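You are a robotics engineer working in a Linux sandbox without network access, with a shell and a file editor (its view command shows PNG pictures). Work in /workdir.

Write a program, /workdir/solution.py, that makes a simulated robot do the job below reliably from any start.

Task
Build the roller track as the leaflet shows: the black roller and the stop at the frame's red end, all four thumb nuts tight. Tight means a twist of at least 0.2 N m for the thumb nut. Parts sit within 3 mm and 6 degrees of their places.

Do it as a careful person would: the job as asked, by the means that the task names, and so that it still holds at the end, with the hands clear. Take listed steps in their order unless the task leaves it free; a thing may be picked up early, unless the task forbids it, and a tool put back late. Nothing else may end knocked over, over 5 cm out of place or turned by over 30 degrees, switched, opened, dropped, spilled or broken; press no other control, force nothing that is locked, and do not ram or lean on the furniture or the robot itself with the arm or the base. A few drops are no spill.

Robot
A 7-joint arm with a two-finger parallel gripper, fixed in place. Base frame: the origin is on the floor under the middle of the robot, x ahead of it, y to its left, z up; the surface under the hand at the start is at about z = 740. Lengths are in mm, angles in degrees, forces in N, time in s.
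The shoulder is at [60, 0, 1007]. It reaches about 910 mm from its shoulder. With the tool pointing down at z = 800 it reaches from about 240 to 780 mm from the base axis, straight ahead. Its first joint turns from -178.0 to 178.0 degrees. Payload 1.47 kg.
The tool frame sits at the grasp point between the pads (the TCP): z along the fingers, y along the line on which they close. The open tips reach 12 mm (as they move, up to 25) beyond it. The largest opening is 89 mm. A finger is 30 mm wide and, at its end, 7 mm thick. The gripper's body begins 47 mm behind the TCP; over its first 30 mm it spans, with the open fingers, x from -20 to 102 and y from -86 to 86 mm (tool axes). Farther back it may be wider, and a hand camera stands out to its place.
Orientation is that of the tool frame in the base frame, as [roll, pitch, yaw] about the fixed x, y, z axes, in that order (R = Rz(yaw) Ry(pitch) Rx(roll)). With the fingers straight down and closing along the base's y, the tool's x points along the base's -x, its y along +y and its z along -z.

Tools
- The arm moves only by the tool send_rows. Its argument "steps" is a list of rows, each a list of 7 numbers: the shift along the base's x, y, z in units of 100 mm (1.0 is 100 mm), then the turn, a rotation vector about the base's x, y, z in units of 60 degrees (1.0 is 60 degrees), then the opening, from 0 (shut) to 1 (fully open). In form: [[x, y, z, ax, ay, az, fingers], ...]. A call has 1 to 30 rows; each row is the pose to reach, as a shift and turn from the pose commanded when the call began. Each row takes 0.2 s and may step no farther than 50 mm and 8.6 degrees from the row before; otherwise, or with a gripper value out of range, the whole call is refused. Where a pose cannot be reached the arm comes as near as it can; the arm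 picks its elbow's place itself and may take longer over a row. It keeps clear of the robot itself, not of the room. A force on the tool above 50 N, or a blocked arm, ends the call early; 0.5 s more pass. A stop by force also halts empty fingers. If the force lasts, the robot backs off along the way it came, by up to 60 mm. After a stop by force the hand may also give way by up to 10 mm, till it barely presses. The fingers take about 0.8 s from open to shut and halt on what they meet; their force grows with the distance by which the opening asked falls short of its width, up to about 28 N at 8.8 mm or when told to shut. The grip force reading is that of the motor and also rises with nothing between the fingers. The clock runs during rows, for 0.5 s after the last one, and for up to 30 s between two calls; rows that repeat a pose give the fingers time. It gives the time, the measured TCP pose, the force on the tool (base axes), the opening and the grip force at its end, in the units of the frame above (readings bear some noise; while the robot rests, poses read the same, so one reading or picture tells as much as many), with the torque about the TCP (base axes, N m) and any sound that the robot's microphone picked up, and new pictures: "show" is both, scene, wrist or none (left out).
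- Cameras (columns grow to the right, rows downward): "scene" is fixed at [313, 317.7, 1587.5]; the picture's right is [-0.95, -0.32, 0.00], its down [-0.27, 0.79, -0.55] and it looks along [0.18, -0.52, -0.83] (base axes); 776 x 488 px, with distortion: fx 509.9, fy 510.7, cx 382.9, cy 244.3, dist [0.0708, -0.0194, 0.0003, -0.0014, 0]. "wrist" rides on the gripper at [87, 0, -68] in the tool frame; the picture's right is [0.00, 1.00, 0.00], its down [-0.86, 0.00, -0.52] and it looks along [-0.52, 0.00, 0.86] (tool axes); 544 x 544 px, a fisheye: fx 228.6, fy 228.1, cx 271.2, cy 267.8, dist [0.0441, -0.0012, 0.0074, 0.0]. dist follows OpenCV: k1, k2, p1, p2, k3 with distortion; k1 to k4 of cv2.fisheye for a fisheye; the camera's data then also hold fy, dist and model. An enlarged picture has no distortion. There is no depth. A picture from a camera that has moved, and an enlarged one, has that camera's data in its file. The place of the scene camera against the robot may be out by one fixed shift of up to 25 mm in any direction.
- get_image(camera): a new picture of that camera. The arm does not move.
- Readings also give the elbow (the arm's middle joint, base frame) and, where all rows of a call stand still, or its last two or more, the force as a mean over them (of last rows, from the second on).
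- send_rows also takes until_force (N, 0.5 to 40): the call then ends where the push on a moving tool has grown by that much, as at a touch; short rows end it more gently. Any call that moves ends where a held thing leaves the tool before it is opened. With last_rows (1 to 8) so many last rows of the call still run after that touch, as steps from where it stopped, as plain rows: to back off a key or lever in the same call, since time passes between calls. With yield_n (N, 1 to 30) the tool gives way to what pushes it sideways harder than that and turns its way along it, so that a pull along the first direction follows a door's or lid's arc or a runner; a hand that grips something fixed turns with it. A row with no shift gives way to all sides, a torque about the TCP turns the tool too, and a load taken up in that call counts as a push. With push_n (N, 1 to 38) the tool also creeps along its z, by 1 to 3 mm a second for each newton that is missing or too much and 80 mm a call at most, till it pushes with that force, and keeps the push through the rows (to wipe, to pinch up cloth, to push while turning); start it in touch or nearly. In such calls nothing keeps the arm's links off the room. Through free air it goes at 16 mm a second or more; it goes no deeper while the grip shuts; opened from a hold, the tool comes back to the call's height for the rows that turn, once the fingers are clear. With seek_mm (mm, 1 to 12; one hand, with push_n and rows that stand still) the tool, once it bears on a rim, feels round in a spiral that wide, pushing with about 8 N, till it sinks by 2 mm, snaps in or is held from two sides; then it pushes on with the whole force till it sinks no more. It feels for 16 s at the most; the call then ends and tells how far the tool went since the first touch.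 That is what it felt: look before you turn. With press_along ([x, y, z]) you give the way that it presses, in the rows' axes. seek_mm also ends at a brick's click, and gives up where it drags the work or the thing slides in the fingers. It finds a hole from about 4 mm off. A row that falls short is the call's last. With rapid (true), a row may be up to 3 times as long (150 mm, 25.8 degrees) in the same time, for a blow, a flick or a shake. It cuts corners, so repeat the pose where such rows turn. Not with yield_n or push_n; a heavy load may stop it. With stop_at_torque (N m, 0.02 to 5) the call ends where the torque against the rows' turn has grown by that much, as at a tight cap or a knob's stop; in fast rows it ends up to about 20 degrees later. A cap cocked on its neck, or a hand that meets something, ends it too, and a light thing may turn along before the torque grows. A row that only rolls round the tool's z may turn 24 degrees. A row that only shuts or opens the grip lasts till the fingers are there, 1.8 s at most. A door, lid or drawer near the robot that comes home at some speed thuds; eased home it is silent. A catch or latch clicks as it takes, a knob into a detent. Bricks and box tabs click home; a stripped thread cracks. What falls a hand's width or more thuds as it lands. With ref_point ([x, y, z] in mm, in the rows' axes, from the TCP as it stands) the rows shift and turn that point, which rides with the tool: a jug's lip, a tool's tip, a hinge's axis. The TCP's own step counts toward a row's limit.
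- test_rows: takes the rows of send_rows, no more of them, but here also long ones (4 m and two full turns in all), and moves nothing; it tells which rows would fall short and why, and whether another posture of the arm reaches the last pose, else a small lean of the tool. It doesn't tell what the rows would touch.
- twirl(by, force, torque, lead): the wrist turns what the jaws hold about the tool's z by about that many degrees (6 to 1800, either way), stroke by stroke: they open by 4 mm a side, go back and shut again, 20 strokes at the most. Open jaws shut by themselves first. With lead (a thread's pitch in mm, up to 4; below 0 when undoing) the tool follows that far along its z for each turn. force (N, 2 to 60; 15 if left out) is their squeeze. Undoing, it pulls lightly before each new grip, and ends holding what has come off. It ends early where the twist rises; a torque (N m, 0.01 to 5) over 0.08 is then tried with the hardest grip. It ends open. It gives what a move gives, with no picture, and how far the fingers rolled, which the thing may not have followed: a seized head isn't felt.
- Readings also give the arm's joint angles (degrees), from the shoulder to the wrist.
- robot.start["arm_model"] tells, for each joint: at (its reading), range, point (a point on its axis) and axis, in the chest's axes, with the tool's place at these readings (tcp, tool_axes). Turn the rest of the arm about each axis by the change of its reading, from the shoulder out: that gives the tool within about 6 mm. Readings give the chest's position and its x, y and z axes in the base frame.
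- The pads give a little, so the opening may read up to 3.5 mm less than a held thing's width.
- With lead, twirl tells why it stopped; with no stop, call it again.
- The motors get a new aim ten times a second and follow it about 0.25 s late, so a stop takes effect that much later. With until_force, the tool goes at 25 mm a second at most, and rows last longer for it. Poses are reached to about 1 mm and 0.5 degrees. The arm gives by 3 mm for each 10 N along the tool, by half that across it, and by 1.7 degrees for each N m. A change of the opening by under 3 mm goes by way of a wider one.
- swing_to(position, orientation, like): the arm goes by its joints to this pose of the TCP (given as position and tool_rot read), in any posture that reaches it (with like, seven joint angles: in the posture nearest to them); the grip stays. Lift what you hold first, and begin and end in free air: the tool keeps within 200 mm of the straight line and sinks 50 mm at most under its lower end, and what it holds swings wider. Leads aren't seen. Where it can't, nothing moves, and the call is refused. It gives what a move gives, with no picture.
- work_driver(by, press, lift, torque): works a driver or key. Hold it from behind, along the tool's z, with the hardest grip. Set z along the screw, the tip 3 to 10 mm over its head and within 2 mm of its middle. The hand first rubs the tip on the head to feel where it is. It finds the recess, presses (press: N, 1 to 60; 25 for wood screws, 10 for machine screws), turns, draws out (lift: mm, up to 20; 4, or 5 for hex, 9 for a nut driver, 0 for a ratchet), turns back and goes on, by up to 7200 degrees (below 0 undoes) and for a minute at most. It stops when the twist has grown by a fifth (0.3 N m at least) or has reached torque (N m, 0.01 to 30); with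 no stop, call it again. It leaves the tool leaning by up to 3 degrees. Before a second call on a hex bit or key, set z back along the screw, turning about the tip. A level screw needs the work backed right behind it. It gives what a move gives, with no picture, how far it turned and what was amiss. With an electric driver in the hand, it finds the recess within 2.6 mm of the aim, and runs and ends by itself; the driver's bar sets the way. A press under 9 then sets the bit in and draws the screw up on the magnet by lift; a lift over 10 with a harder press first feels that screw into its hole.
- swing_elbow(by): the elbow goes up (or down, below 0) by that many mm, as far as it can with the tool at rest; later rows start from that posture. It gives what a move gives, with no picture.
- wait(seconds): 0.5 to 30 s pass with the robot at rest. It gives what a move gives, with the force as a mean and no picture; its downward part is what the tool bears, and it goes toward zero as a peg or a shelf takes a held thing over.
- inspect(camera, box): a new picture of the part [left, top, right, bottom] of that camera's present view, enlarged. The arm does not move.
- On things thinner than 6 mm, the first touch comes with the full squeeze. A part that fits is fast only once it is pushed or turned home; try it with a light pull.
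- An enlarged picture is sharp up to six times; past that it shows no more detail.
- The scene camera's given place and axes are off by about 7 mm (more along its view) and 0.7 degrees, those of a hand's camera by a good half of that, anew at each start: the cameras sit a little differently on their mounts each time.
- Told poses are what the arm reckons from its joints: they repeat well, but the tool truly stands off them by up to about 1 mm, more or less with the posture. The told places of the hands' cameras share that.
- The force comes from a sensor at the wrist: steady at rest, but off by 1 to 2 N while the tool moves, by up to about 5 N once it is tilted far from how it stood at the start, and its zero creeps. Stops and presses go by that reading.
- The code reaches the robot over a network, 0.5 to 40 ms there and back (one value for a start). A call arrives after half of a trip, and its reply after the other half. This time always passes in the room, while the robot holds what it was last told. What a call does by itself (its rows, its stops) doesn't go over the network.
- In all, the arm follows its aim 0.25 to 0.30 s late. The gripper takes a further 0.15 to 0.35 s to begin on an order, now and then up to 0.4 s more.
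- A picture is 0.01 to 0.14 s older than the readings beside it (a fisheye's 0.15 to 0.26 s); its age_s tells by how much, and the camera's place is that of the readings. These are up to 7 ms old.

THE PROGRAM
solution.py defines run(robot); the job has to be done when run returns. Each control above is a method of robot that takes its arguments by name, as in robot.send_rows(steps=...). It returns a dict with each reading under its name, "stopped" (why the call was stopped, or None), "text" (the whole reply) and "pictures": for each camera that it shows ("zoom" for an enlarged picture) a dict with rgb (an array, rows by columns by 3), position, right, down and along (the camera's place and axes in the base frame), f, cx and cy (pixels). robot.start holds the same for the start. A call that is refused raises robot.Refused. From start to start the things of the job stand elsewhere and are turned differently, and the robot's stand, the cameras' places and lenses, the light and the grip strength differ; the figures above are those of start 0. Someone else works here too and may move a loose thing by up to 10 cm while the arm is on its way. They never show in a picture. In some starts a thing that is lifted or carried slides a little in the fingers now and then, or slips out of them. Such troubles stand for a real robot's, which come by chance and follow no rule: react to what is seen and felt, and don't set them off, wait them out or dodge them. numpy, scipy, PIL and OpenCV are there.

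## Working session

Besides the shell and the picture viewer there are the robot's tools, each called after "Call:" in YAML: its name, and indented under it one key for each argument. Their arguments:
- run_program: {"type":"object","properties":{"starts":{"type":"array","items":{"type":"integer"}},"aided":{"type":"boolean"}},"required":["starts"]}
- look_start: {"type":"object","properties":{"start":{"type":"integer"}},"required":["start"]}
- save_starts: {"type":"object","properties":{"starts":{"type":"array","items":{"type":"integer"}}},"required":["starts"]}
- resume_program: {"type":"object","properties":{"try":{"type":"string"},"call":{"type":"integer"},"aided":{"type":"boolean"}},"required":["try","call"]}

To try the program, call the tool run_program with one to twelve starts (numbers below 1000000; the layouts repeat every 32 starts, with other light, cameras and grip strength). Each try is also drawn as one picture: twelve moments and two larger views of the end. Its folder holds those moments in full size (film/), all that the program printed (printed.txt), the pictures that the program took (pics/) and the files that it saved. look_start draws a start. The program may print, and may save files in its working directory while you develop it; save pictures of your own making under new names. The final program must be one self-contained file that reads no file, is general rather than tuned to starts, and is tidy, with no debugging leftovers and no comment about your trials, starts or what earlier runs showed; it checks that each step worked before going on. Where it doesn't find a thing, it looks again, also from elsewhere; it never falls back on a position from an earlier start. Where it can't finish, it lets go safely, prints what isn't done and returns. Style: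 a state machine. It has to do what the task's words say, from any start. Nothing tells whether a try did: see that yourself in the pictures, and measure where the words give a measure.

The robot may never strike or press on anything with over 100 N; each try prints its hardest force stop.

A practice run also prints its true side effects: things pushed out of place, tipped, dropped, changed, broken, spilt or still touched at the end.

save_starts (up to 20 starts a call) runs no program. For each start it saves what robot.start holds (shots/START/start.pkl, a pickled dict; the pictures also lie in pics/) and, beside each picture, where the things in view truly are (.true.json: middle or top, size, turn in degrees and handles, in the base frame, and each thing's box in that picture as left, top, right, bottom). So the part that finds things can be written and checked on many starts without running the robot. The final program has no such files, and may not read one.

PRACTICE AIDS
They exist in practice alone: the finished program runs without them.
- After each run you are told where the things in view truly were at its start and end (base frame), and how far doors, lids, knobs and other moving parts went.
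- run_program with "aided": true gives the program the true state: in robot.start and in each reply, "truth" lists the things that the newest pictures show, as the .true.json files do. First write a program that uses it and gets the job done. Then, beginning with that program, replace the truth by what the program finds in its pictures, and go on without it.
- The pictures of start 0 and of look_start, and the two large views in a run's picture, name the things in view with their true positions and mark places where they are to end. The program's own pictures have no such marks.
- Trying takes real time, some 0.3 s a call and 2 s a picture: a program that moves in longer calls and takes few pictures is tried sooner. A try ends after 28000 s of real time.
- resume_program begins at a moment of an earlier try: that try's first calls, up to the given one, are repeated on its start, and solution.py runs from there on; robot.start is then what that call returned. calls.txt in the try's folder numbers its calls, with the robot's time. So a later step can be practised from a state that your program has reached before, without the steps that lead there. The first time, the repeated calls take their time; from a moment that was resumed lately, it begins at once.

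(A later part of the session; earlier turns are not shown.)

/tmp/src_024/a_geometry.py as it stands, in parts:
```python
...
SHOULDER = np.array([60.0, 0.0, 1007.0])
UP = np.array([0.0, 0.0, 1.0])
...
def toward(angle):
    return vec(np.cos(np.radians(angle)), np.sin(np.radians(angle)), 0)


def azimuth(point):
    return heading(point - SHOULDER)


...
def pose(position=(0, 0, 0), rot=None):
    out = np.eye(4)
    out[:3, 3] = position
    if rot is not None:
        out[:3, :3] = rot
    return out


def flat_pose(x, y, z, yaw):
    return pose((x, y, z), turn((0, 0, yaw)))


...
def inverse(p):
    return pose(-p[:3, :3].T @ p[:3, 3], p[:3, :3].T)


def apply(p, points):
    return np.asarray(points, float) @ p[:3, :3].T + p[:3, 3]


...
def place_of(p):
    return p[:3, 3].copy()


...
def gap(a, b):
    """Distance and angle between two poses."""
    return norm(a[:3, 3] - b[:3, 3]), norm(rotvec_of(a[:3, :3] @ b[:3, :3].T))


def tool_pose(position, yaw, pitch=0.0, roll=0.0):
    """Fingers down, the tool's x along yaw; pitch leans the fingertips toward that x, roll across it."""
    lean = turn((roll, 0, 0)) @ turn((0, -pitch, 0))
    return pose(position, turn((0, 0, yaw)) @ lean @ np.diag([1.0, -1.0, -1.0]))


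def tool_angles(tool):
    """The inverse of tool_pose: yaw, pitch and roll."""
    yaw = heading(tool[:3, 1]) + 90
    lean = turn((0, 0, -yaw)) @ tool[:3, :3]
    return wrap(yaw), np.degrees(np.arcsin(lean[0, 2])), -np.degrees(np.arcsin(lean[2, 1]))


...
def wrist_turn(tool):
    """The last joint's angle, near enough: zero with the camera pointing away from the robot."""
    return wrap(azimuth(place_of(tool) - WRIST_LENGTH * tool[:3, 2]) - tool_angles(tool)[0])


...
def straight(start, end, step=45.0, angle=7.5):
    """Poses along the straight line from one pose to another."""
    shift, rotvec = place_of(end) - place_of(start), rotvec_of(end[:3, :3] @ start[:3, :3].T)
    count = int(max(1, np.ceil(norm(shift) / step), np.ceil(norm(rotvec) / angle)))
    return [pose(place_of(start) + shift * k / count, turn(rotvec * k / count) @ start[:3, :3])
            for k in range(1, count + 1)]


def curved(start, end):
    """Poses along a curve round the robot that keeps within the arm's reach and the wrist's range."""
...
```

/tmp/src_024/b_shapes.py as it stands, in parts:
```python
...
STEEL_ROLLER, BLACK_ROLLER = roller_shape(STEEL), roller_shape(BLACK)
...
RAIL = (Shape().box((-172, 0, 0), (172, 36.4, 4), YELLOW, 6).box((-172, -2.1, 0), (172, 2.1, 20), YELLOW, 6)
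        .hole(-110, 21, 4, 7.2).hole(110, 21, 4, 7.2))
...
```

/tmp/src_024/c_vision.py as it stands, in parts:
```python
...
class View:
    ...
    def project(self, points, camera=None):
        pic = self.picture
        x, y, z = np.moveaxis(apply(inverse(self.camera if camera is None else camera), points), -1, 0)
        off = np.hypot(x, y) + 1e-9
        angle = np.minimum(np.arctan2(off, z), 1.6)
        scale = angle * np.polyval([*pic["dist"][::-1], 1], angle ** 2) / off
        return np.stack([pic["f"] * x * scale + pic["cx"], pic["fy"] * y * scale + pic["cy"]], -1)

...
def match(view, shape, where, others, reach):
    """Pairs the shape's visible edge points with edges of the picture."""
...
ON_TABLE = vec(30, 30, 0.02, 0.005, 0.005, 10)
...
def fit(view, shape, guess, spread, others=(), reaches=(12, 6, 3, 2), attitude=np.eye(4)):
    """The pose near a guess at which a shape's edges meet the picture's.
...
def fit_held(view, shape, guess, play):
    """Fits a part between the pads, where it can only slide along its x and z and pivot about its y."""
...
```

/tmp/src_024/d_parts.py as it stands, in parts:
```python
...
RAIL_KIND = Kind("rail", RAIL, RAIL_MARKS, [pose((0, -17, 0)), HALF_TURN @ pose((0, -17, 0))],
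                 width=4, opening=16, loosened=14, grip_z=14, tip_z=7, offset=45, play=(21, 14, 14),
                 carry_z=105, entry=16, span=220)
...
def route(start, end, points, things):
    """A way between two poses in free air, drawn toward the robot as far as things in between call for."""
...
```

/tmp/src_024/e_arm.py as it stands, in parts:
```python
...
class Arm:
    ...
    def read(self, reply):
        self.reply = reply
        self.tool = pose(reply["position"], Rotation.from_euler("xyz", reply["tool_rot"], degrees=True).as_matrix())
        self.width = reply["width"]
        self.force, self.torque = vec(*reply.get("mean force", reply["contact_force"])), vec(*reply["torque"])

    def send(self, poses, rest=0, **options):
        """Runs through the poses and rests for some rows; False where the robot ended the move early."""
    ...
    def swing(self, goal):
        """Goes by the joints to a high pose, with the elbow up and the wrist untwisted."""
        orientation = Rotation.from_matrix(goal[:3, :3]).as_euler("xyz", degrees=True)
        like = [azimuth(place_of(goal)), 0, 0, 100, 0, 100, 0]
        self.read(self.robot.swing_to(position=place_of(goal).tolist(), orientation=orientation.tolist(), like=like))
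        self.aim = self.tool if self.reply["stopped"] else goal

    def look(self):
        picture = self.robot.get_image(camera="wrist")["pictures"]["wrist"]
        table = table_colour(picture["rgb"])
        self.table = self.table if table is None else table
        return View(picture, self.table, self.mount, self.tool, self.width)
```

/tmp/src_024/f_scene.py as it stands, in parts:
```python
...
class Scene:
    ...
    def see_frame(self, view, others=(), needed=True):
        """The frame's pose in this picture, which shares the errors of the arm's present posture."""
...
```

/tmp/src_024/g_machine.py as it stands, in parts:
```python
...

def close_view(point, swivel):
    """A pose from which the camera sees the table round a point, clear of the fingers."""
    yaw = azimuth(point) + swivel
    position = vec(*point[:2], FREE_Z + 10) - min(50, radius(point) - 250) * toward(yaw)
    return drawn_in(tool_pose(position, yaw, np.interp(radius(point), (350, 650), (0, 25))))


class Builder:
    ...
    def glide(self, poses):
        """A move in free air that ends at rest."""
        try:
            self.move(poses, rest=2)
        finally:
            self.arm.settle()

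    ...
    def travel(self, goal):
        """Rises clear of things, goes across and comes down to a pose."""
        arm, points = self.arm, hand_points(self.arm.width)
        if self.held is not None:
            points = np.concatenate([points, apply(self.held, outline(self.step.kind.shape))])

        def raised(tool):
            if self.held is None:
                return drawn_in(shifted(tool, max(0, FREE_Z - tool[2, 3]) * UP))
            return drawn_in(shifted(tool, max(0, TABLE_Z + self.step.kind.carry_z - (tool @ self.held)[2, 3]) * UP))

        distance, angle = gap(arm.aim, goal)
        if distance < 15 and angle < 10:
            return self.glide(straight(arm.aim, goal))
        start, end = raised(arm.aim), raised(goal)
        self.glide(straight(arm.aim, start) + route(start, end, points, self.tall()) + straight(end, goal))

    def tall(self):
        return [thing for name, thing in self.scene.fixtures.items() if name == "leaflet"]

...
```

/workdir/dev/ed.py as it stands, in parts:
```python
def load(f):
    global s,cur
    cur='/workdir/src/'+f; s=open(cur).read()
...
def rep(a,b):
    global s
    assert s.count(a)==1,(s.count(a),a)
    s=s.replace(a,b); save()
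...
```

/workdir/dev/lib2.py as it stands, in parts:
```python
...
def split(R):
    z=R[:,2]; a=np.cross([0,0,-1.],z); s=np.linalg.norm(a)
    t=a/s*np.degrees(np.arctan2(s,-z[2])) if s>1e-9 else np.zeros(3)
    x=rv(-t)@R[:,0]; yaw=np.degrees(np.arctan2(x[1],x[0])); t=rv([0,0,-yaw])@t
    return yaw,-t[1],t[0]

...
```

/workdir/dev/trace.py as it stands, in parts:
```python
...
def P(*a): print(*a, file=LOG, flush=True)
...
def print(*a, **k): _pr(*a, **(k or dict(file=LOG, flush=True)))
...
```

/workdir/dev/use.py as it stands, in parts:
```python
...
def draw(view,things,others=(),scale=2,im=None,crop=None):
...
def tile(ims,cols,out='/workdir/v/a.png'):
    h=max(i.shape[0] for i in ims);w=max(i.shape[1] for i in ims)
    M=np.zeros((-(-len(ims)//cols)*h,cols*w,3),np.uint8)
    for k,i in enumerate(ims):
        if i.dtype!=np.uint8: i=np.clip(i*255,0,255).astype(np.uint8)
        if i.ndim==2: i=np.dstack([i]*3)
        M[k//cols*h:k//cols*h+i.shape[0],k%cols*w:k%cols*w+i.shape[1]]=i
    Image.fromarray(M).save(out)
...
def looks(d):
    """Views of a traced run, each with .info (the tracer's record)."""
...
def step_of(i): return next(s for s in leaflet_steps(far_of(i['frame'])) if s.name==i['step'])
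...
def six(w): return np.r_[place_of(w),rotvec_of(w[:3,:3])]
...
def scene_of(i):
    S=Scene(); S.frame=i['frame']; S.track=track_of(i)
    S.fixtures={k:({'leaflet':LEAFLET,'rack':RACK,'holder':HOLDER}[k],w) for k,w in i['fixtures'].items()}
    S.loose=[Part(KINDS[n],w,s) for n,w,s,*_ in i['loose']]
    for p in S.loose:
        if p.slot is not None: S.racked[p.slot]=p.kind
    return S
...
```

```bash
cd /workdir; grep "^  #.* t[0-9]" runs/024_start52/log.txt | sed -n '1,52p' | sed 's/ F \[.*\] w/ w/; s/ *[a-z_]*=[^ ]*//g' | cut -c1-170; python3 - <<'EOF'
import pickle
s=pickle.load(open('/workdir/shots/0/start.pkl','rb'))
print(s['arm_model'])
EOF
cat runs/024_start52/calls.txt | sed -n '45,47p' | cut -c1-400
```

```text
  #1 t1.2 n3  [ 460.7 -124.5 1110.5] [-180.   -0.    0.] e [-0.4 -0.2  0.5] w 88.8 0.1 q [-50 -12  28 105   6  86 157] S491  
  #3 t5.6 n1  [ 422.8 -168.7 1130.4] [-25.2  25.1   0. ] e [0.3 0.3 0.4] w 88.8 0.3 q [  6 -38 -22 129 -20  62  16] S388  
  #5 t9.3 n13  [610.7 155.5 939.7] [54.2 24.8 -0.1] e [-0.3  0.3 -0.3] w 88.8 0.1 q [ 42  12 -33 115  36  42 -68] S443  
  #7 t12.9 n13  [562.2 190.8 899.8] [133.8   0.1   0. ] e [-0.2  0.3 -0.2] w 88.8 0.0 q [  47   19  -29  107   11   57 -120] S482  
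  #9 t16.4 n13  [529.5 263.7 890.4] [54. -0.  0.] e [ 0.2 -0.3  0.4] w 88.8 0.0 q [ 63  21 -37 107  15  56 -35] S480  
  #11 t19.0 n8  [739.6 110.3 890.1] [54.  -0.   0.1] e [-0.  -0.8  0.1] w 88.8 0.0 q [ 24  55 -31  52  26  78 -55] S626  
  #13 t22.6 n13  [659.6 120.6 900.2] [-26.1   0.   -0. ] e [0.1 0.7 0.2] w 88.8 0.1 q [ 48  41 -51  84  33  70  18] S554  
  #15 t26.0 n9  [ 541.4  161.7 1130.2] [18.8 25.1 -0.2] e [ 0.3 -0.7  0.2] w 88.8 0.0 q [ 82 -24 -52 112 -27  60  19] S459  
  #17 t35.6 n17  [369.4 374.8 835.8] [131.7   0.    0. ] e [-0.2  0.3 -0.1] w 39.9 0.0 q [ 166  -35 -110  121  -41   54  -52] S417  
  #19 t37.2 n1  [368.4 374.8 811.7] [131.6  -0.   -0. ] e [ 0.1 -0.3 -0.2] w 39.9 0.1 q [ 168  -37 -114  122  -45   52  -50] S413  
  #20 t39.4 n8 [368.1 374.8 775.7] [131.6  -0.   -0. ] e [-0.2 -0.3 -0.2] w 39.9 0.1 q [ 171  -42 -117  121  -52   50  -46] S409  
  #21 t40.7 n1  [368.7 374.8 775.8] [131.7   0.    0. ] e [ 0.4 -0.3 -0.1] w 27.6 27.6 q [ 171  -42 -117  121  -52   50  -46] S410  
  #22 t41.9 n3  [368.4 374.8 805.8] [131.7   0.    0. ] e [ 0.1 -0.3 -0.1] w 27.6 27.9 q [ 168  -40 -112  121  -48   53  -48] S412  
  #23 t45.4 n13  [506.5 287.9 820.1] [51.3 -0.2  0. ] e [0.1 0.  0.2] w 27.6 27.5 q [ 164  -36 -125  111  -38   53    7] S460  
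  #25 t46.9 n2  [505.8 286.9 809.7] [51.3 -0.2  0. ] e [-0.3  0.1 -0.5] w 27.6 27.7 q [ 164  -37 -126  111  -39   52    7] S458  
  #26 t49.5 n13 [506.5 287.4 796. ] [51.4 -0.   0.1] e [ 0.5  0.5 10.8] w 27.6 27.9 q [ 165  -39 -127  112  -41   51    8] S457 STOP stopped in row 11: the force on the t
  #27 t50.4 n1  [506.5 287.4 796. ] [51.4 -0.1  0.1] e [0. 0. 0.] w 32.7 0.1 q [ 165  -39 -127  111  -41   51    8] S457  
  #28 t52.4 n5  [517.4 213.7 854.6] [51.3  0.  -0.1] e [-0.4  0.3  0.3] w 32.7 0.1 q [ 148  -29 -117  116  -33   54   -3] S439  
  #30 t56.2 n13  [328.8 339.5 836.4] [131.6  -0.   -0. ] e [ 0.1 -0.3  0.5] w 39.6 0.0 q [152 -32 -98 132 -42  52 -49] S365  
  #32 t57.8 n1  [329.1 339.5 810.8] [131.5   0.   -0. ] e [ 0.1 -0.2 -1.1] w 39.6 0.1 q [ 157  -33 -104  133  -46   48  -47] S361  
  #33 t60.0 n8 [328.8 340.1 776.2] [132.  -0.   0.] e [-0.2  0.4  0.3] w 39.6 0.1 q [ 163  -36 -112  133  -51   45  -44] S358  
  #34 t61.5 n1  [328.8 340.2 776.3] [132.  -0.   0.] e [-0.2  0.5  0.4] w 27.6 28.0 q [ 163  -36 -112  133  -51   45  -44] S358  
  #35 t62.7 n3  [328.5 339.6 805.8] [132.  -0.   0.] e [-0.5 -0.1 -0.1] w 27.6 28.2 q [ 157  -34 -105  133  -47   48  -47] S360  
  #36 t66.2 n13  [540.4 259.6 819.8] [51.5 -0.  -0.2] e [-0.2 -0.2 -0.1] w 27.6 28.0 q [ 162  -39 -126  107  -39   54    2] S473  
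  #38 t67.8 n2  [540.4 260.9 810.3] [51.6 -0.  -0.2] e [-0.4  0.6  0.4] w 27.6 27.9 q [ 162  -40 -127  107  -40   54    3] S473  
  #39 t70.5 n13 [541.3 260.7 794. ] [51.5 -0.1 -0.2] e [0.7 0.1 9.1] w 27.6 27.6 q [ 163  -42 -128  107  -42   52    4] S473 STOP stopped in row 12: the force on the tool
  #40 t71.7 n1  [541.4 260.7 794. ] [51.5 -0.  -0.2] e [0.1 0.  0. ] w 32.7 0.0 q [ 163  -42 -128  107  -42   52    4] S472  
  #41 t73.6 n5  [552.5 186.8 854.4] [51.5 -0.  -0.2] e [-0.1 -0.1  0.5] w 32.7 0.0 q [ 148  -33 -120  111  -35   56   -7] S460  
  #43 t75.8 n5  [466.6 256.1 853.3] [51.5  0.  -0.3] e [-0.   0.6 -0.6] w 32.7 0.0 q [ 149  -25 -113  122  -31   51    3] S415  
  #45 t79.2 n13  [449.9 440.4 880.3] [129.6  -0.1  -0. ] e [ 2.3 -5.2 44.4] w 39.6 0.1 q [175 -69 -92  90 -69  88 -45] S526 STOP short 
  #46 t80.1 n1  [449.9 440.4 880.4] [129.6  -0.1  -0. ] e [0.  0.  0.1] w 32.7 0.1 q [175 -69 -92  90 -69  88 -45] S526  
  #47 t81.1 n3  [450.6 439.6 897.3] [129.6  -0.1  -0.1] e [  0.7  -0.8 -33. ] w 32.7 0.0 q [176 -70 -89  89 -70  91 -45] S530 STOP short 
  #48 t84.6 n13  [417.2 402.3 889.9] [48.4 20.1  0.2] e [ 0.4 -0.7 -0.1] w 32.7 0.0 q [151 -63 -87 122 -80  64  48] S392  
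  #50 t88.6 n13  [447.3 444.1 880.5] [128.7   0.8  -0.2] e [-0.6 -1.3 44.6] w 39.6 0.1 q [175 -70 -91  90 -70  88 -44] S526 STOP short 
  #51 t90.1 n1  [447.2 443.9 880.4] [128.7   0.8  -0.3] e [-0.1 -0.2 -0.1] w 32.7 0.1 q [175 -70 -91  90 -70  88 -44] S525  
  #52 t91.1 n3  [448.9 442.3 897.6] [128.7   0.8  -0.3] e [  1.6  -1.8 -32.9] w 32.7 0.0 q [175 -70 -89  89 -70  91 -44] S529 STOP short 
  #53 t93.6 n8  [447.6 390.7 890. ] [88.4 20.   0.3] e [-1.   0.3  0. ] w 32.7 0.0 q [149 -76 -85 114 -73  69  -4] S430  
  #55 t97.0 n9  [449.  443.3 858.2] [130.6   0.3  -0.3] e [ 1.5 -2.1 22.3] w 39.6 0.0 q [175 -72 -92  91 -72  87 -45] S522 STOP short 
  #56 t98.2 n1  [448.9 443.3 858. ] [130.6   0.3  -0.3] e [-0.1  0.  -0.2] w 32.7 0.1 q [175 -72 -92  91 -72  87 -45] S521  
  #57 t99.2 n3  [450.2 442.  883.3] [130.1   0.4  -0.2] e [  1.2  -1.3 -24.9] w 32.7 0.0 q [175 -67 -93  90 -67  87 -46] S527 STOP short 
  #58 t103.7 n18  [400.7 433.  890.5] [ 8.6 20.  -0.3] e [ 0.3 -0.   0.5] w 32.7 0.0 q [169 -45 -99 114 -71  66  91] S431  
  #60 t108.8 n18  [446.5 444.2 880.5] [126.1   0.8  -0.2] e [-1.4 -0.8 44.6] w 39.6 0.1 q [175 -69 -92  90 -68  87 -42] S525 STOP short 
  #61 t109.7 n1  [446.6 444.2 880.6] [126.1   0.8  -0.3] e [0.1 0.  0.1] w 32.7 0.1 q [175 -69 -92  90 -68  87 -42] S525  
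  #62 t110.7 n3  [447.7 442.9 897.6] [126.1   0.9  -0.2] e [  1.2  -1.3 -32.9] w 32.7 0.0 q [175 -70 -89  89 -69  90 -41] S529 STOP short 
  #63 t114.2 n13  [417.  403.5 889.8] [48.3 20.1  0.1] e [ 0.2  0.5 -0.2] w 32.7 0.1 q [152 -63 -87 122 -81  64  49] S393  
  #65 t118.4 n13  [447.6 443.8 880.9] [128.5   0.6  -0.2] e [-0.  -1.7 45. ] w 39.6 0.1 q [175 -72 -89  90 -72  90 -43] S526 STOP short 
  #66 t119.5 n1  [447.7 443.7 880.9] [128.5   0.6  -0.2] e [ 0.1 -0.1  0. ] w 32.7 0.0 q [175 -72 -90  90 -72  90 -43] S526  
  #67 t120.5 n3  [449.2 442.7 898.2] [128.5   0.6  -0.2] e [  1.6  -1.1 -32.7] w 32.7 0.1 q [176 -70 -89  89 -69  91 -44] S530 STOP short 
  #68 t123.0 n8  [448.6 390.5 890. ] [88.4 20.   0.1] e [0.  0.1 0. ] w 32.7 0.0 q [149 -75 -85 114 -73  68  -4] S430  
  #70 t126.5 n9  [447.8 443.2 879.5] [131.5   0.2  -0.5] e [ 0.2 -2.4 43.6] w 39.6 0.1 q [175 -68 -93  90 -68  86 -47] S524 STOP short 
  #71 t127.6 n1  [447.5 443.  879.3] [131.4   0.2  -0.5] e [-0.3 -0.2 -0.2] w 32.7 0.0 q [175 -68 -93  90 -68  86 -47] S524  
  #72 t128.6 n3  [448.5 442.5 897.4] [131.5   0.2  -0.5] e [  0.7  -0.7 -32.1] w 32.7 0.0 q [175 -67 -92  89 -67  88 -47] S529 STOP short 
{'at': [-31.34, -1.12, -1.14, 104.0, -0.01, 77.16, 147.55], 'range': [[-175.0, 175.0], [-116.0, 118.0], [-175.0, 175.0], [-3.0, 181.0], [-175.0, 175.0], [-95.0, 178.0], [-175.0, 175.0]], 'point': [[60.0, 0.0, 0.0], [60.0, 0.0, 0.0], [55.1, 3.0, 292.9], [99.4, -25.2, 294.0], [395.6, -213.7, 293.2], [395.6, -213.7, 293.2], [459.7, -254.5, 196.2]], 'axis': [[0.0, 0.0, 1.0], [0.5201, 0.8541, 0.0], [-0.0167, 0.0102, 0.9998], [0.5369, 0.8436, 0.0004], [0.8225, -0.5233, -0.2228], [0.5369, 0.8437, 0.0003], [-0.0003, 0.0005, -1.0]], 'slides': [False, False, False, False, False, False, False], 'tcp': [459.7, -254.4, 46.4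], 'tool_axes': [[-1.0, 0.0003, 0.0003], [0.0003, 1.0, 0.0005], [-0.0003, 0.0005, -1.0]]}
45 79.2 s send_rows
46 80.1 s send_rows
47 81.1 s send_rows
```

```bash
cd /workdir; cat > dev/joints.py <<'EOF'
import sys,glob,re,numpy as np
np.set_printoptions(linewidth=220)
def rows(d):
    out=[]
    for l in open(d+'/log.txt'):
        m=re.match(r'  #(\d+) t([\d.]+) .*?\[([^\]]*)\] \[([^\]]*)\] e .* q \[([^\]]*)\]',l)
        if m: out.append([float(m[1]),float(m[2]),*map(float,m[3].split()),*map(float,m[4].split()),*map(float,m[5].split())])
    return np.array(out)
if __name__=='__main__':
  for r in sys.argv[1:]:
    for d in sorted(glob.glob(f'/workdir/runs/{r}_start*')):
        A=rows(d); q=A[:,8:]; az=np.degrees(np.arctan2(A[:,3],A[:,2]-60))
        print(d[-11:],'min',q.min(0).astype(int),'max',q.max(0).astype(int),'q1-az',(q[:,0]-az)[::25].astype(int))
EOF
python3 dev/joints.py 021 024
```

```text
021_start10 min [ -53  -66 -155   35  -54    0 -138] max [139  85   0 178 150 115 138] q1-az [  0 150  47  72  64  42  42  52  17  32 106  96 129  76  11  67   8  89]
021_start12 min [ -57  -64 -148   48  -62   26 -127] max [156  71   0 168  82  86 138] q1-az [  0  76  64  74  38  56 132 132 144 143 118 102 103  54  27  48]
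021_start17 min [ -44  -44  -35   37  -50   12 -142] max [ 68  70  86 165  42  93 129] q1-az [ 51  -6 -17  -3  -8 -16  -3 -17 -19 -17 -22 -12 -28 -49 -16 -43 -54 -66 -56]
021_start18 min [-143  -62  -37   52  -48   24 -142] max [ 71  62 149 166  66  90 128] q1-az [  50   -2  -12  -20    7  -13  -38 -128 -135 -149 -114 -114 -104  -98 -105]
021_start19 min [ -55  -69  -50   37  -50   13 -152] max [ 74  71  80 178  24 100 129] q1-az [ 79  -3 -23 -21  12 -18 -19 -19 -20 -13 -33 -53 -15 -43 -47 -31 -52]
021_start21 min [ -39  -40  -56   37  -49    4 -151] max [ 82  71  70 160  23  97 128] q1-az [ 83  -2  -9  -2  -8   0   0 -19 -23 -11 -11 -43 -43 -41 -25 -51 -55]
021_start22 min [ -23  -38  -23   50  -31   25 -124] max [ 59  62  40 160  19  86 122] q1-az [  0   6  -9   7   4   8   8 -17 -26 -25   0 -28  -7  -7 -23]
021_start24 min [ -69  -44 -152   43  -30   25 -144] max [151  74  26 163  86  87 137] q1-az [-25  52  31  37  15   4  16  20  -9  -9  35  35   0  10  17]
021_start25 min [ -41  -45  -52   45  -40   18 -156] max [ 73  62  75 163  21 100 125] q1-az [ 83  -5 -19   0   0   1   1 -27 -31 -30 -12 -47 -69 -63 -17]
021_start26 min [ -47  -38 -133   48  -36   24 -140] max [105  72  22 171  50  91 115] q1-az [ 70  22   4  22  19  30  30  50  15  14  26  58  24 124 109]
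021_start27 min [ -22  -44  -42   45  -28   12 -138] max [ 79  69  46 129  20  97  63] q1-az [ 67  -5 -12 -12 -11  -5]
021_start29 min [-132  -71  -52   37  -40    4 -143] max [ 90  74 150 161  66  94 102] q1-az [  74   -6  -11   -3  -14    0    0  -21  -22 -156 -156 -161 -164 -140 -138 -138 -113 -128 -127 -123]
024_start27 min [ -22  -44  -42   36  -40    6 -138] max [ 79  71  63 156  22  97 124] q1-az [ 67  -8 -11  -6  -7 -21   5   7 -18 -18 -18 -36 -33 -22  -5  -1]
024_start28 min [ -41  -38  -36   38  -46   19 -142] max [ 69  68  67 152  21  93 127] q1-az [ 53  -4 -10 -24   6   2 -15 -15  -8  -9 -30 -49 -47 -47 -54 -38]
024_start30 min [ -38  -70 -148   46  -69   27 -106] max [156  74   0 179  70  91 146] q1-az [  0  59  35  54  39 149 148  80 116 116 117 116 102  82  82]
024_start31 min [-109  -38   -3   46  -56   22 -138] max [ 61  68 134 158  24  87 134] q1-az [ -2 -21   2 -16 -18 -13 -22 -10 -63 -43 -44 -26 -26 -58 -80 -65]
024_start33 min [ -70  -38 -155   50  -30   30 -147] max [153  77   0 174  90  86 110] q1-az [  0  62  45  50  32  42  42 106  46  47  70  59  74  91 103 104]
024_start34 min [ -40  -61 -151   50  -59   24 -144] max [136  71  22 170  57 101 136] q1-az [ 74  25  11  43  29 136 136  82 149 125 103 103 106  45  30]
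024_start37 min [ -44  -65 -150   52  -62   24 -145] max [132  65  22 165  52  86 138] q1-az [ 22  20   5  30  31 154 152  81 121 121 134 109 130 111 146]
024_start38 min [-148  -77   -3   34  -20   14 -149] max [ 48  72 140 152  71  86 160] q1-az [ -27   -2  -11    0  -14   -6  -68 -158 -158 -168 -147 -144 -148 -132 -122 -113 -114 -114]
024_start39 min [ -65  -38  -43   51  -26   19 -124] max [ 30  60  50 176  27  86 144] q1-az [ -6  13  -6  13  32  -9  14 -14 -27 -25 -48 -23   5  15  25]
024_start47 min [ -94  -48  -24   46  -35   18 -121] max [ 50  61  48 165  34 100 130] q1-az [-79  -2 -14   4   3 -13 -12 -13   0 -29 -39 -36 -25  -9 -24]
024_start48 min [ -43  -38 -139   49  -20   25 -140] max [145  79  22 164  71  86 158] q1-az [-26  63  43  53  31  26  40 108  34  34  74  74  61 105 110]
024_start52 min [ -50  -81 -128   52  -82   42 -120] max [176  55  28 133  36  91 157] q1-az [-32 134 126 127]
```

```bash
cd /workdir; cat > /tmp/e.py <<'EOF'
exec(open('/workdir/dev/ed.py').read())
load('e_arm.py')
rep('''        self.width = reply["width"]
''','''        self.width, self.winding = reply["width"], max(abs(angle) for angle in reply["joint angles"][0:5:2])
''')
load('g_machine.py')
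rep('''        if distance < 15 and angle < 10:
            return self.glide(straight(arm.aim, goal))
        start, end = raised(arm.aim), raised(goal)
        self.glide(straight(arm.aim, start) + route(start, end, points, self.tall()) + straight(end, goal))
''','''        if distance < 15 and angle < 10 and arm.winding < 170:
            return self.glide(straight(arm.aim, goal))
        if arm.winding > 135:
            arm.send(way_to(crest(arm.aim)), rest=1)
            arm.swing(crest(goal))
        return self.glide(way_to(goal))
''')
rep('''        distance, angle = gap(arm.aim, goal)
        if distance < 15''','''        def way_to(target):
            start, end = raised(arm.aim), raised(target)
            return straight(arm.aim, start) + route(start, end, points, self.tall()) + straight(end, target)

        distance, angle = gap(arm.aim, goal)
        if distance < 15''')
rep('''"""Rises clear of things, goes across and comes down to a pose."""''','''"""Rises clear of things, goes across and comes down to a pose. Joints near their ends are unwound on the way."""''')
rep('''def close_view(''','''def crest(tool):
    """A high pose with the upper arm upright, where the arm can change its posture with the hand all but still."""
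    around = azimuth(place_of(tool))
    yaw = around - np.clip(wrist_turn(tool), -120, 120)
    return tool_pose(SHOULDER * (1, 1, 0) + 470 * toward(around) + 1050 * UP, yaw)


def close_view(''')
load('e_arm.py')
rep('''        self.read(self.robot.swing_to(position=place_of(goal).tolist(), orientation=orientation.tolist(), like=like))
        self.aim = self.tool if self.reply["stopped"] else goal
''','''        try:
            self.read(self.robot.swing_to(position=place_of(goal).tolist(), orientation=orientation.tolist(), like=like))
        except self.robot.Refused:
            return self.send(curved(self.aim, goal))
        self.aim = self.tool if self.reply["stopped"] else goal
        return not self.reply["stopped"]
''')
rep("like = [azimuth(place_of(goal)), 0, 0, 100, 0, 100, 0]","like = [azimuth(place_of(goal)), 0, 0, 100, 0, 80, wrist_turn(goal)]")
EOF
python3 /tmp/e.py; cat >> dev/trace.py <<'EOF'
_swing = Arm.swing
def swing(a, goal):
    r = _swing(a, goal); l = a.reply
    P('  #%d t%.1f SWING' % (a.robot.n, l['time']), place_of(a.tool).round(1), np.round(tool_angles(a.tool), 1), 'e', (place_of(a.tool) - place_of(goal)).round(1), 'F', a.force, 'q', np.round(l['joint angles']).astype(int), l['stopped']); return r
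Arm.swing = swing
EOF
grep -n "" runs/024_start38/log.txt | sed -n '284,385p' | sed 's/ F \[.*\] w/ w/; s/ q \[.*\] S/ S/' | cut -c1-190
```

```text
284:  #147 t269.7 n1  [640.8 335.1 824.2] [137.7   1.   -0.1] e [-0.1 -0.1 -0.2] w 14.0 0.0 S599  
285:== check | far rail 
286:  #148 t271.7 n5  [605.  294.5 883.3] [138.3  -0.1  -0.2] e [ 0.2 -0.4 -0.8] w 14.0 0.0 S556  
287:  #149 LOOK 36
288:      fit track q0.93 s274 (591.5 281.2 739.7 | 0.02 0.01 -42.41) moved (-0.1 0.3 -0.3 | 0.02 0.01 -0.51) 0.1s
289:      fit RAIL q1.00 s88 (641.7 336.1 789.7 | -0.00 -0.00 -42.40) moved (0.0 -0.6 -0.0 | -0.03 -0.01 0.01) 0.0s
290:      fit RAIL q0.21 s-22 (640.2 337.0 797.8 | 0.00 4.18 -42.46) moved (-1.7 -0.9 -0.0 | -0.02 0.00 -0.05) 0.0s
291:      fit RAIL q0.29 s-5 (640.4 336.0 797.6 | 0.04 -4.15 -42.60) moved (-0.9 -1.5 -0.0 | 0.00 0.01 -0.18) 0.0s
292:      fit RAIL q0.11 s-37 (643.3 335.7 805.7 | 0.03 0.01 -42.62) moved (1.5 0.2 0.0 | 0.01 0.01 -0.21) 0.0s
293:== approach | near rail 
294:  #150 t276.6 n16  [795.2  15.6 834.3] [45.1 10.  -0. ] e [0.  0.2 0.4] w 16.1 0.0 S633  
295:  #151 LOOK 37
296:      parts 2.0s (797.5 18.4 740.0 | 0.00 -0.00 44.94)
297:== take | near rail 
298:  #152 t280.3 n1  [795.2  15.5 809.9] [45.1 10.  -0. ] e [ 0.2 -0.4 -0. ] w 16.1 0.0 S631  
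299:  #153 t282.4 n8 until_for=8 [795.6  15.5 774.2] [45.1 10.  -0.1] e [ 0.6 -0.4  0.3] w 16.1 0.0 S630  
300:  #154 t283.8 n1  [795.2  15.5 773.7] [44.8 10.   0. ] e [ 0.2 -0.4 -0.2] w 3.8 26.9 S629  
301:  #155 t285.0 n3  [793.9  16.1 802.7] [44.9  9.8  0.1] e [-1.1  0.2 -1.2] w 3.8 26.2 S630  
302:== align | near rail held (-3.5 0.0 33.9 | 180.00 -10.00 0.00)
303:  #156 t289.0 n15  [580.9 264.4 879.1] [137.4  10.1  -0. ] e [0.3 0.3 0.2] w 3.8 25.5 S538  
304:  #157 LOOK 38
305:      held RAIL q0.65 s41 (579.2 266.8 845.2 | -0.01 -0.10 137.31) moved (-0.7 -0.6 -0.0 | -0.01 0.00 -0.09) 2.9s
306:!! SETBACK the part is not to be seen in the fingers
307:Setback at near rail: the part is not to be seen in the fingers.
308:== recover | near rail held (-3.5 0.0 33.9 | 180.00 -10.00 0.00)
309:  #158 t293.6 n6 yield_n=2 until_for=7 [580.9 264.4 900.5] [137.4  10.   -0.1] e [ 0.1  0.2 -0.5] w 3.8 26.1 S543  
310:== align | near rail held (-3.5 0.0 33.9 | 180.00 -10.00 0.00)
311:  #159 t294.8 n1  [580.5 263.7 890.9] [137.4  10.   -0. ] e [-0.1 -0.4 -0. ] w 3.8 26.4 S540  
312:  #160 LOOK 39
313:      held RAIL q0.65 s41 (578.6 266.1 857.0 | -0.02 0.00 137.32) moved (-0.4 -0.5 -0.0 | -0.02 0.00 -0.08) 2.9s
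314:!! SETBACK the part is not to be seen in the fingers
315:Setback at near rail: the part is not to be seen in the fingers.
316:== recover | near rail held (-3.5 0.0 33.9 | 180.00 -10.00 0.00)
317:  #161 t299.4 n6 yield_n=2 until_for=7 [580.5 263.8 913. ] [137.4  10.   -0.1] e [-0.1 -0.1  0.1] w 3.8 26.0 S546  
318:== align | near rail held (-3.5 0.0 33.9 | 180.00 -10.00 0.00)
319:  #162 t300.6 n1  [580.5 264.1 903.1] [137.9  10.1   0.3] e [-0.1  0.   0.2] w 3.8 26.3 S545  
320:  #163 LOOK 40
321:      held RAIL q0.64 s39 (577.7 266.4 869.2 | 0.32 -0.10 137.68) moved (0.1 -0.0 0.0 | 0.02 -0.00 -0.17) 2.8s
322:!! SETBACK the part is not to be seen in the fingers
323:Setback at near rail: the part is not to be seen in the fingers.
324:== recover | near rail held (-3.5 0.0 33.9 | 180.00 -10.00 0.00)
325:  #164 t305.1 n6 yield_n=2 until_for=7 [580.9 263.7 925.3] [137.9  10.    0.3] e [ 0.3 -0.4  0.3] w 3.8 26.5 S552  
326:== put_down | near rail held (-3.5 0.0 33.9 | 180.00 -10.00 0.00)
327:  #165 t309.0 n15  [794.8  15.9 808.5] [44.9  9.9 -0.2] e [-0.2  0.   0.6] w 3.8 26.5 S630  
328:  #166 t310.2 n1  [794.4  15.8 787.7] [44.9  9.8 -0.1] e [-0.6 -0.1 -0.2] w 3.8 26.2 S629  
329:  #167 t312.5 n9 yield_n=2 until_for=4 [794.4  16.1 773.4] [44.9 10.2  0. ] e [-0.6  0.2  3.5] w 3.8 26.3 S628 STOP stopped in row 9: the force on the tool changed by as much as was aske
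330:  #168 t313.7 n1  [794.7  16.1 773.5] [44.9 10.2  0. ] e [0.3 0.  0.1] w 16.1 0.1 S628  
331:  #169 t315.4 n4  [794.6  16.1 818.3] [44.9 10.2  0. ] e [ 0.2  0.  -0.1] w 16.1 0.1 S630  
332:== hunt | near rail 
333:  #170 t318.1 n9  [747.   17.4 890.6] [ 1.4 25.3  0.1] e [0.  0.  0.6] w 16.1 0.1 S518  
334:  #171 LOOK 41
335:      fit track q0.80 s120 (590.2 279.7 739.9 | -0.01 0.00 -41.84) moved (0.0 -1.9 -0.1 | -0.01 0.00 0.57) 0.1s
336:      parts 2.3s (864.1 85.9 740.0 | 0.00 0.00 44.96)
337:== approach | near rail 
338:  #172 t325.7 n8  [860.4  81.9 836. ] [45.  39.8 -0. ] e [ 0.3 -0.   0.4] w 16.1 0.1 S621  
339:  #173 LOOK 42
340:      parts 1.7s (843.1 110.1 740.0 | -0.00 -0.00 -135.15)
341:  #174 t330.1 n4  [841.  107.7 836. ] [44.8 29.8 -0.3] e [ 0.3 -0.   0.1] w 16.1 0.0 S623  
342:  #175 LOOK 43
343:      parts 1.8s (863.9 85.7 740.0 | -0.00 -0.00 44.89)
344:  #176 t335.1 n4  [859.7  81.3 835.7] [45.1 39.8  0. ] e [-0.2 -0.4  0.1] w 16.1 0.1 S621  
345:  #177 LOOK 44
346:      parts 1.8s (863.9 84.9 740.0 | 0.00 0.00 44.95)
347:== take | near rail 
348:  #178 t339.4 n1  [859.9  81.2 811.5] [45.1 40.  -0.1] e [ 0.   0.3 -0.1] w 16.1 0.0 S621  
349:  #179 t341.5 n8 until_for=8 [860.   80.3 775.1] [45.  40.  -0.1] e [ 0.1 -0.6 -0.5] w 16.1 0.0 S624  
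350:  #180 t342.9 n1  [859.9  80.7 775.3] [44.7 40.  -0.1] e [ 0.  -0.2 -0.3] w 3.8 26.3 S624  
351:  #181 t344.2 n4  [859.8  80.5 805.3] [44.8 39.9 -0.1] e [-0.1 -0.4 -0.3] w 3.8 26.6 S621  
352:== align | near rail held (-5.6 0.0 35.6 | 180.00 -40.00 0.00)
353:  #182 t348.1 n15  [581.3 261.  880.3] [137.9  40.3   0. ] e [ 0.2 -0.1 -0.3] w 3.8 26.9 S593  
354:  #183 LOOK 45
355:      held RAIL q0.93 s84 (577.6 264.6 843.1 | 0.00 0.71 137.83) moved (-0.7 -0.2 -1.6 | 0.00 1.01 -0.07) 0.0s
356:      fit track q0.93 s260 (591.4 280.9 739.4 | -0.01 -0.02 -42.39) moved (0.0 1.6 -0.6 | -0.01 -0.02 -0.55) 0.1s
357:== insert | near rail held (-5.6 0.2 37.1 | 180.00 -41.01 0.07)
358:  #184 t349.9 n3  [544.2 221.7 846.2] [137.6  41.    0.2] e [-0.6  0.  -0.4] w 3.8 26.3 S547  
359:  #185 t352.6 n15 yield_n=2 until_for=6.5 [544.8 221.8 830.3] [137.6  41.1   0.1] e [ 0.3  0.1 12.7] w 3.8 26.0 S547 STOP stopped in row 12: the force on the tool changed by as much as w
360:  #186 t353.9 n7 yield_n=2 until_for=11 [544.8 221.8 830.3] [137.6  41.1   0.2] e [ 0.   0.  12.7] w 3.8 25.5 S547 STOP stopped in row 5: the force on the tool changed by as much as was 
361:== feel | near rail held (-5.6 0.2 37.1 | 180.00 -41.01 0.07)
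362:  #187 t355.2 n7 yield_n=2 until_for=8 [544.9 221.8 830.3] [137.6  41.1   0.1] e [ 0.1  0.  12.7] w 3.8 25.9 S547 STOP stopped in row 4: the force on the tool changed by as much as was a
363:  #188 t356.1 n2 until_for=8 [545.7 222.6 830.3] [137.6  41.    0.2] e [-0.2 -0.3  1. ] w 3.8 26.3 S548  
364:  #189 t357.2 n6 yield_n=2 until_for=8 [545.6 222.5 830.3] [137.6  41.    0.2] e [-0.3 -0.4 12.7] w 3.8 26.1 S548 STOP stopped in row 3: the force on the tool changed by as much as was a
365:  #190 t358.3 n3 until_for=8 [544.9 221.4 830.4] [137.6  41.    0. ] e [1.  0.7 1.1] w 3.8 26.0 S546  
366:  #191 t359.5 n6 yield_n=2 until_for=8 [544.8 221.2 830.4] [137.7  41.    0.1] e [ 0.9  0.5 12.8] w 3.8 25.8 S547 STOP stopped in row 4: the force on the tool changed by as much as was a
367:  #192 t361.1 n4 until_for=8 [546.  222.3 830.6] [137.6  41.    0.2] e [-0.9 -1.7  1.3] w 3.8 25.6 S548 STOP stopped in row 4: the force on the tool changed by as much as was asked; the 
368:  #193 t362.3 n7 yield_n=2 until_for=8 [546.  222.2 830.6] [137.6  41.    0.2] e [ 0.  -0.1 13. ] w 3.8 26.2 S548 STOP stopped in row 4: the force on the tool changed by as much as was a
369:  #194 t363.8 n5 until_for=8 [544.8 221.  830.4] [137.6  40.9  -0.2] e [1.9 1.4 1.1] w 3.8 26.2 S545  
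370:  #195 t365.0 n6 yield_n=2 until_for=8 [544.8 221.  830.3] [137.6  40.9  -0.2] e [ 1.9  1.4 12.7] w 3.8 26.1 S545 STOP stopped in row 4: the force on the tool changed by as much as was a
371:== release | near rail held (-5.6 0.2 37.1 | 180.00 -41.01 0.07)
372:  #196 t366.1 n1  [544.7 221.  830.2] [137.6  40.9  -0.2] e [-0.1  0.  -0.1] w 14.0 0.0 S545  
373:== check | near rail 
374:  #197 t368.1 n5  [581.7 262.2 885.9] [137.6  41.    0. ] e [-0.1 -0.1 -0.7] w 14.0 0.0 S595  
375:  #198 LOOK 46
376:      fit track q0.83 s114 (590.8 279.2 739.9 | -0.00 -0.01 -42.39) moved (0.8 -1.7 -0.1 | -0.00 -0.01 -0.00) 0.1s
377:      fit RAIL q0.90 s71 (540.1 224.6 789.9 | -0.04 0.02 137.60) moved (0.6 -0.5 -0.0 | -0.04 0.01 -0.00) 0.0s
378:      fit RAIL q0.58 s27 (541.8 223.9 798.0 | 0.01 4.17 137.88) moved (-1.0 -1.1 -0.0 | -0.01 -0.00 0.28) 0.0s
379:      fit RAIL q0.37 s6 (543.3 223.7 797.7 | 0.07 -4.14 136.55) moved (-2.4 -1.9 -0.0 | -0.01 0.02 -1.05) 0.0s
380:      fit RAIL q0.31 s-4 (541.3 222.6 805.9 | -0.00 0.01 137.43) moved (-1.6 0.1 -0.0 | -0.00 0.01 -0.17) 0.0s
381:== approach | thumb nut on the far rail at the red end 
382:  #199 t373.3 n18  [419.2 133.3 841.5] [20.3  9.9 -0.1] e [ 0.2 -0.   0.4] w 42.0 0.2 S274  
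383:  #200 LOOK 47
384:      parts 0.2s (542.2 61.4 740.0 | 0.00 -0.00 -0.01) (421.5 133.9 740.0 | 0.00 -0.00 0.01) (476.6 80.2 740.0 | 0.00 -0.00 -0.01) (431.9 210.9 740.0 | -0.00 -0.00 -0.03)
385:== take | thumb nut on the far rail at the red end 
```

```bash
cd /workdir; cat > /tmp/v8.py <<'EOF'
exec(open('/workdir/dev/use.py').read())
V=looks('024_start38'); ims=[]
v=V[38]; f=fit_held(v,RAIL,v.tool@v.info['held'],RAIL_KIND.play); print(f.share); ims.append(draw(v,[(RAIL,f.where)],(),1.3))
v=V[42]; print([t for t in v.info['truth'] if 'rail' in t['name']])
for W in (flat_pose(843.1,110.1,740,-135.15),flat_pose(863.9,85.7,740,44.9)):
    f=fit(v,RAIL,W,ON_TABLE,(),(4,2)); print(f.share,f.support); ims.append(draw(v,[(RAIL,f.where)],(),1.3))
ims.append(draw(V[43],[],(),1.3))
tile(ims,2)
EOF
python3 /tmp/v8.py
```

```text
0.6511627906976745
[{'name': 'guide rail', 'centre': [652.0, 349.0, 800.0], 'size': [344.0, 38.0, 20.0], 'yaw': -42.0, 'tilt': 0, 'foot_top_z': [790.0, 810.0]}, {'name': 'guide rail', 'centre': [852.0, 98.0, 750.0], 'size': [344.0, 38.0, 20.0], 'yaw': 45.0, 'tilt': 0, 'foot_top_z': [740.0, 760.0]}]
0.7928994082840237 116.5
0.9473684210526315 105.0
```

View /workdir/v/a.png

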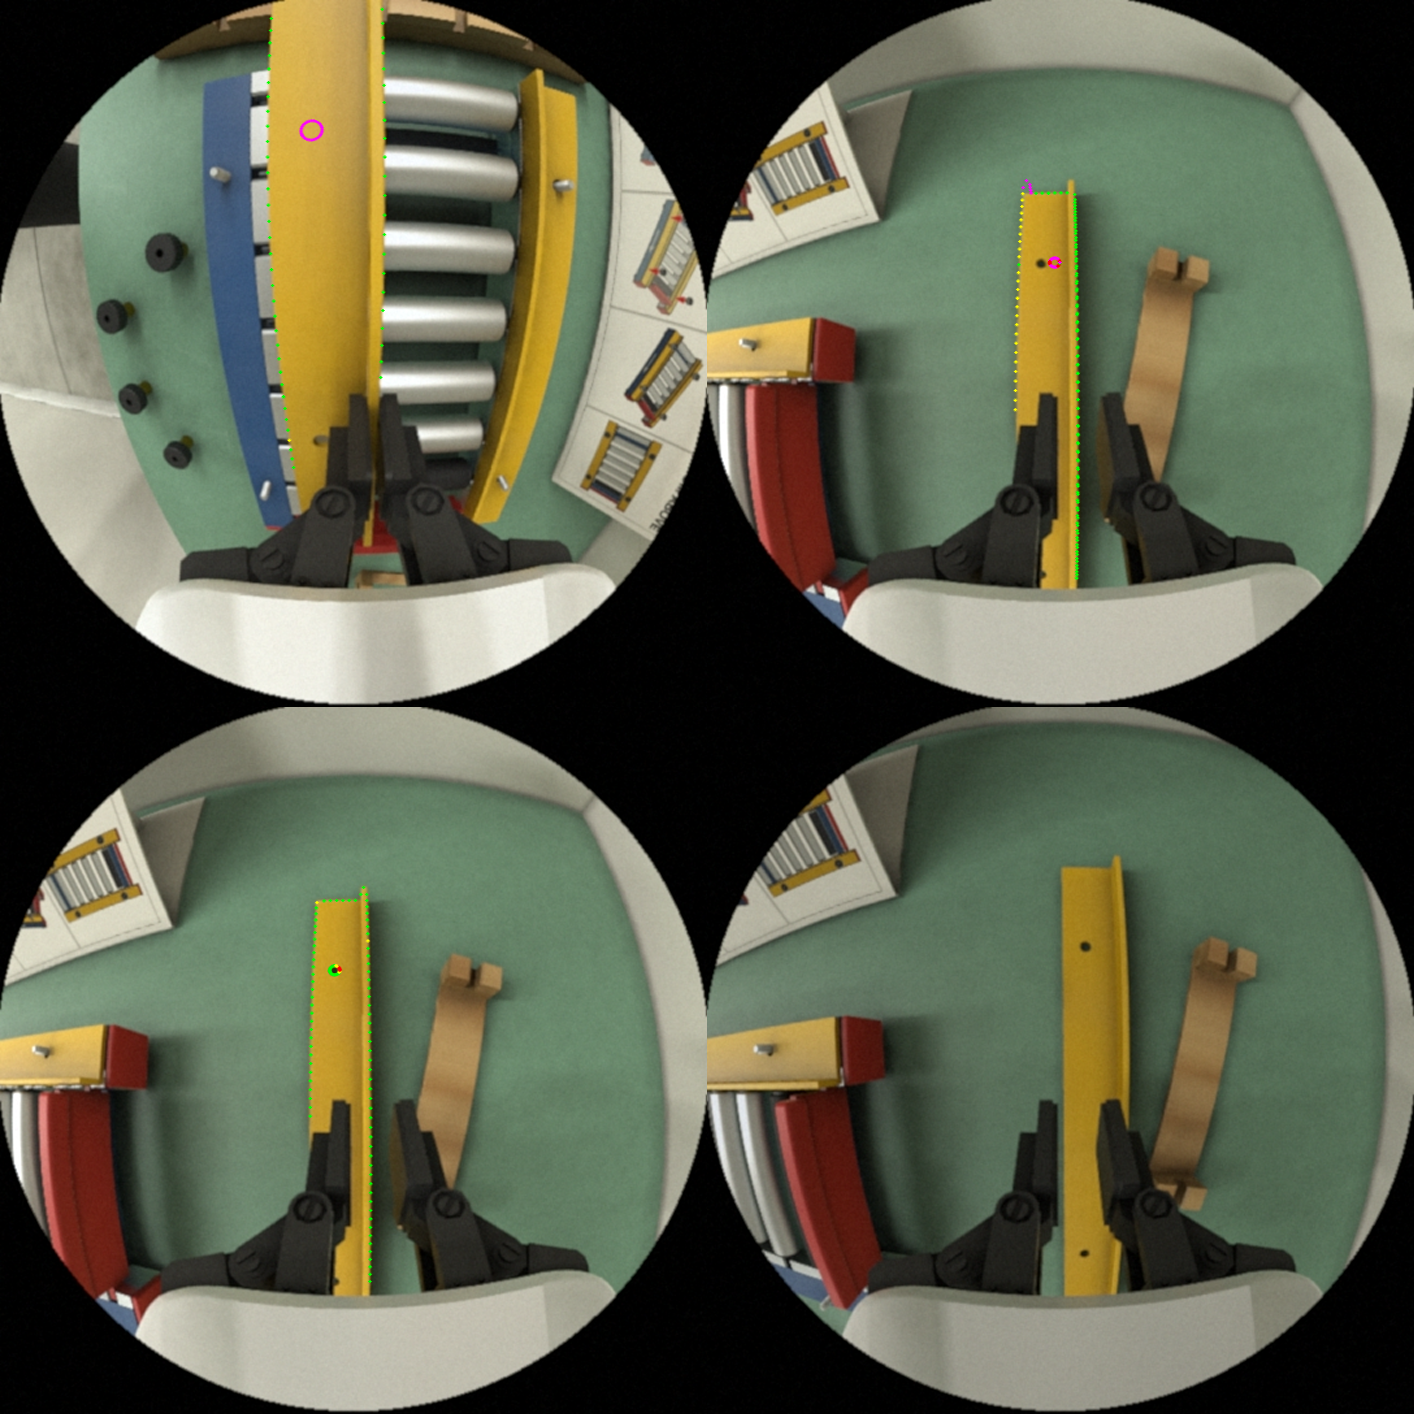

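```bash
cd /workdir; cat > dev/shares.py <<'EOF'
import sys,glob,re,numpy as np
np.set_printoptions(precision=2,suppress=True,linewidth=200)
H={};C={};second=[]
for r in sys.argv[1:]:
  for d in sorted(glob.glob(f'/workdir/runs/{r}_start*')):
    st='';grp=[];n=0
    for l in open(d+'/log.txt'):
        if l.startswith('=='): st=l.split()[1]; n=0
        if 'LOOK' in l: grp=[]; n+=1; lk=l.split()[-1]
        m=re.match(r'\s+(held|fit) (\w+) q([\d.]+) s(-?\d+)',l)
        if not m: continue
        if m[1]=='held': H.setdefault(m[2],[]).append((float(m[3]),d[-11:],lk))
        elif st=='check' and m[2] not in('track','FRAME'):
            grp.append(float(m[3]))
            if len(grp)==(2 if m[2]=='NUT' else 4): C.setdefault(m[2],[]).append((grp[0],grp[0]-max(grp[1:]),n,d[-11:],lk,max(grp)))
for k,v in H.items(): print('held',k,len(v),np.percentile([x[0] for x in v],[0,5,25,50]),sorted(v)[:3])
for k,v in C.items():
    print('seat',k,len(v),'share',np.percentile([x[0] for x in v],[0,5,25,50]),'margin',np.percentile([x[1] for x in v],[0,5,25,50]),'second looks',[(x[3],x[4]) for x in v if x[2]>1])
EOF
python3 dev/shares.py 024
```

```text
held STEEL_ROLLER 73 [0.7  0.74 0.82 0.86] [(0.7, '024_start28', '11'), (0.71, '024_start31', '31'), (0.72, '024_start39', '11')]
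held BLACK_ROLLER 11 [0.81 0.84 0.91 0.94] [(0.81, '024_start31', '38'), (0.88, '024_start34', '27'), (0.89, '024_start30', '26')]
held STOP 11 [0.88 0.9  0.95 0.98] [(0.88, '024_start28', '32'), (0.92, '024_start30', '29'), (0.94, '024_start47', '31')]
held RAIL 25 [0.64 0.65 0.93 0.95] [(0.64, '024_start38', '40'), (0.65, '024_start38', '38'), (0.65, '024_start38', '39')]
held NUT 44 [0.65 0.78 0.88 0.91] [(0.65, '024_start27', '39'), (0.77, '024_start33', '38'), (0.78, '024_start39', '39')]
seat STEEL_ROLLER 78 share [0.49 0.54 0.64 0.75] margin [-0.16 -0.07  0.03  0.12] second looks [('024_start27', '25'), ('024_start28', '13'), ('024_start28', '17'), ('024_start31', '12'), ('024_start31', '28'), ('024_start31', '34'), ('024_start34', '10'), ('024_start38', '10'), ('024_start47', '22'), ('024_start52', '13')]
seat BLACK_ROLLER 11 share [0.72 0.72 0.74 0.76] margin [0.13 0.14 0.17 0.23] second looks []
seat STOP 11 share [0.9  0.9  0.93 0.97] margin [0.01 0.03 0.05 0.1 ] second looks []
seat RAIL 22 share [0.86 0.9  0.93 0.99] margin [0.32 0.35 0.37 0.4 ] second looks []
seat NUT 44 share [0.76 0.79 0.83 0.91] margin [-0.02 -0.01  0.    0.  ] second looks []
```

```bash
cd /workdir; cat > /tmp/v8.py <<'EOF'
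exec(open('/workdir/dev/use.py').read())
ims=[]
for d,k in (('024_start27',24),('024_start28',12),('024_start31',11),('024_start34',9),('024_start47',21),('024_start52',12)):
    v=looks(d)[k]; i=v.info; S=scene_of(i); st=step_of(i)
    F=S.see_frame(v,[(st.kind.shape,S.frame@st.seat)])
    f=fit(v,STEEL_ROLLER,F@st.seat,(2, 0.3, 0.05, 0.1, 0.05, 0.2),[(S.track,F)],(5,3,2)); print(d,f.share,f.support,six(inverse(F@st.seat)@f.where))
    im=draw(v,[(STEEL_ROLLER,f.where)],[(S.track,F)],3)
    x,y=(v.project(apply(f.where,[[0,0,0]]))[0]*3).astype(int)
    ims.append(im[max(y-300,0):y+300,max(x-200,0):x+200])
tile(ims,3)
EOF
python3 /tmp/v8.py
```

```text
024_start27 0.9137931034482759 50.5 [ 2.46  0.31  0.   -0.   -0.   -0.06]
024_start28 0.5352112676056338 21.5 [ 2.4   0.79  0.01  0.    0.01 -0.24]
024_start31 0.863013698630137 58.0 [ 2.77 -1.55 -0.03  0.    0.   -0.04]
024_start34 0.4864864864864865 17.0 [ 2.66  0.91  0.    0.   -0.    0.19]
024_start47 0.8088235294117647 48.5 [-1.04 -0.59  0.01 -0.   -0.   -0.09]
024_start52 0.5492957746478874 23.0 [ 2.13  0.97  0.01  0.   -0.    0.03]
```

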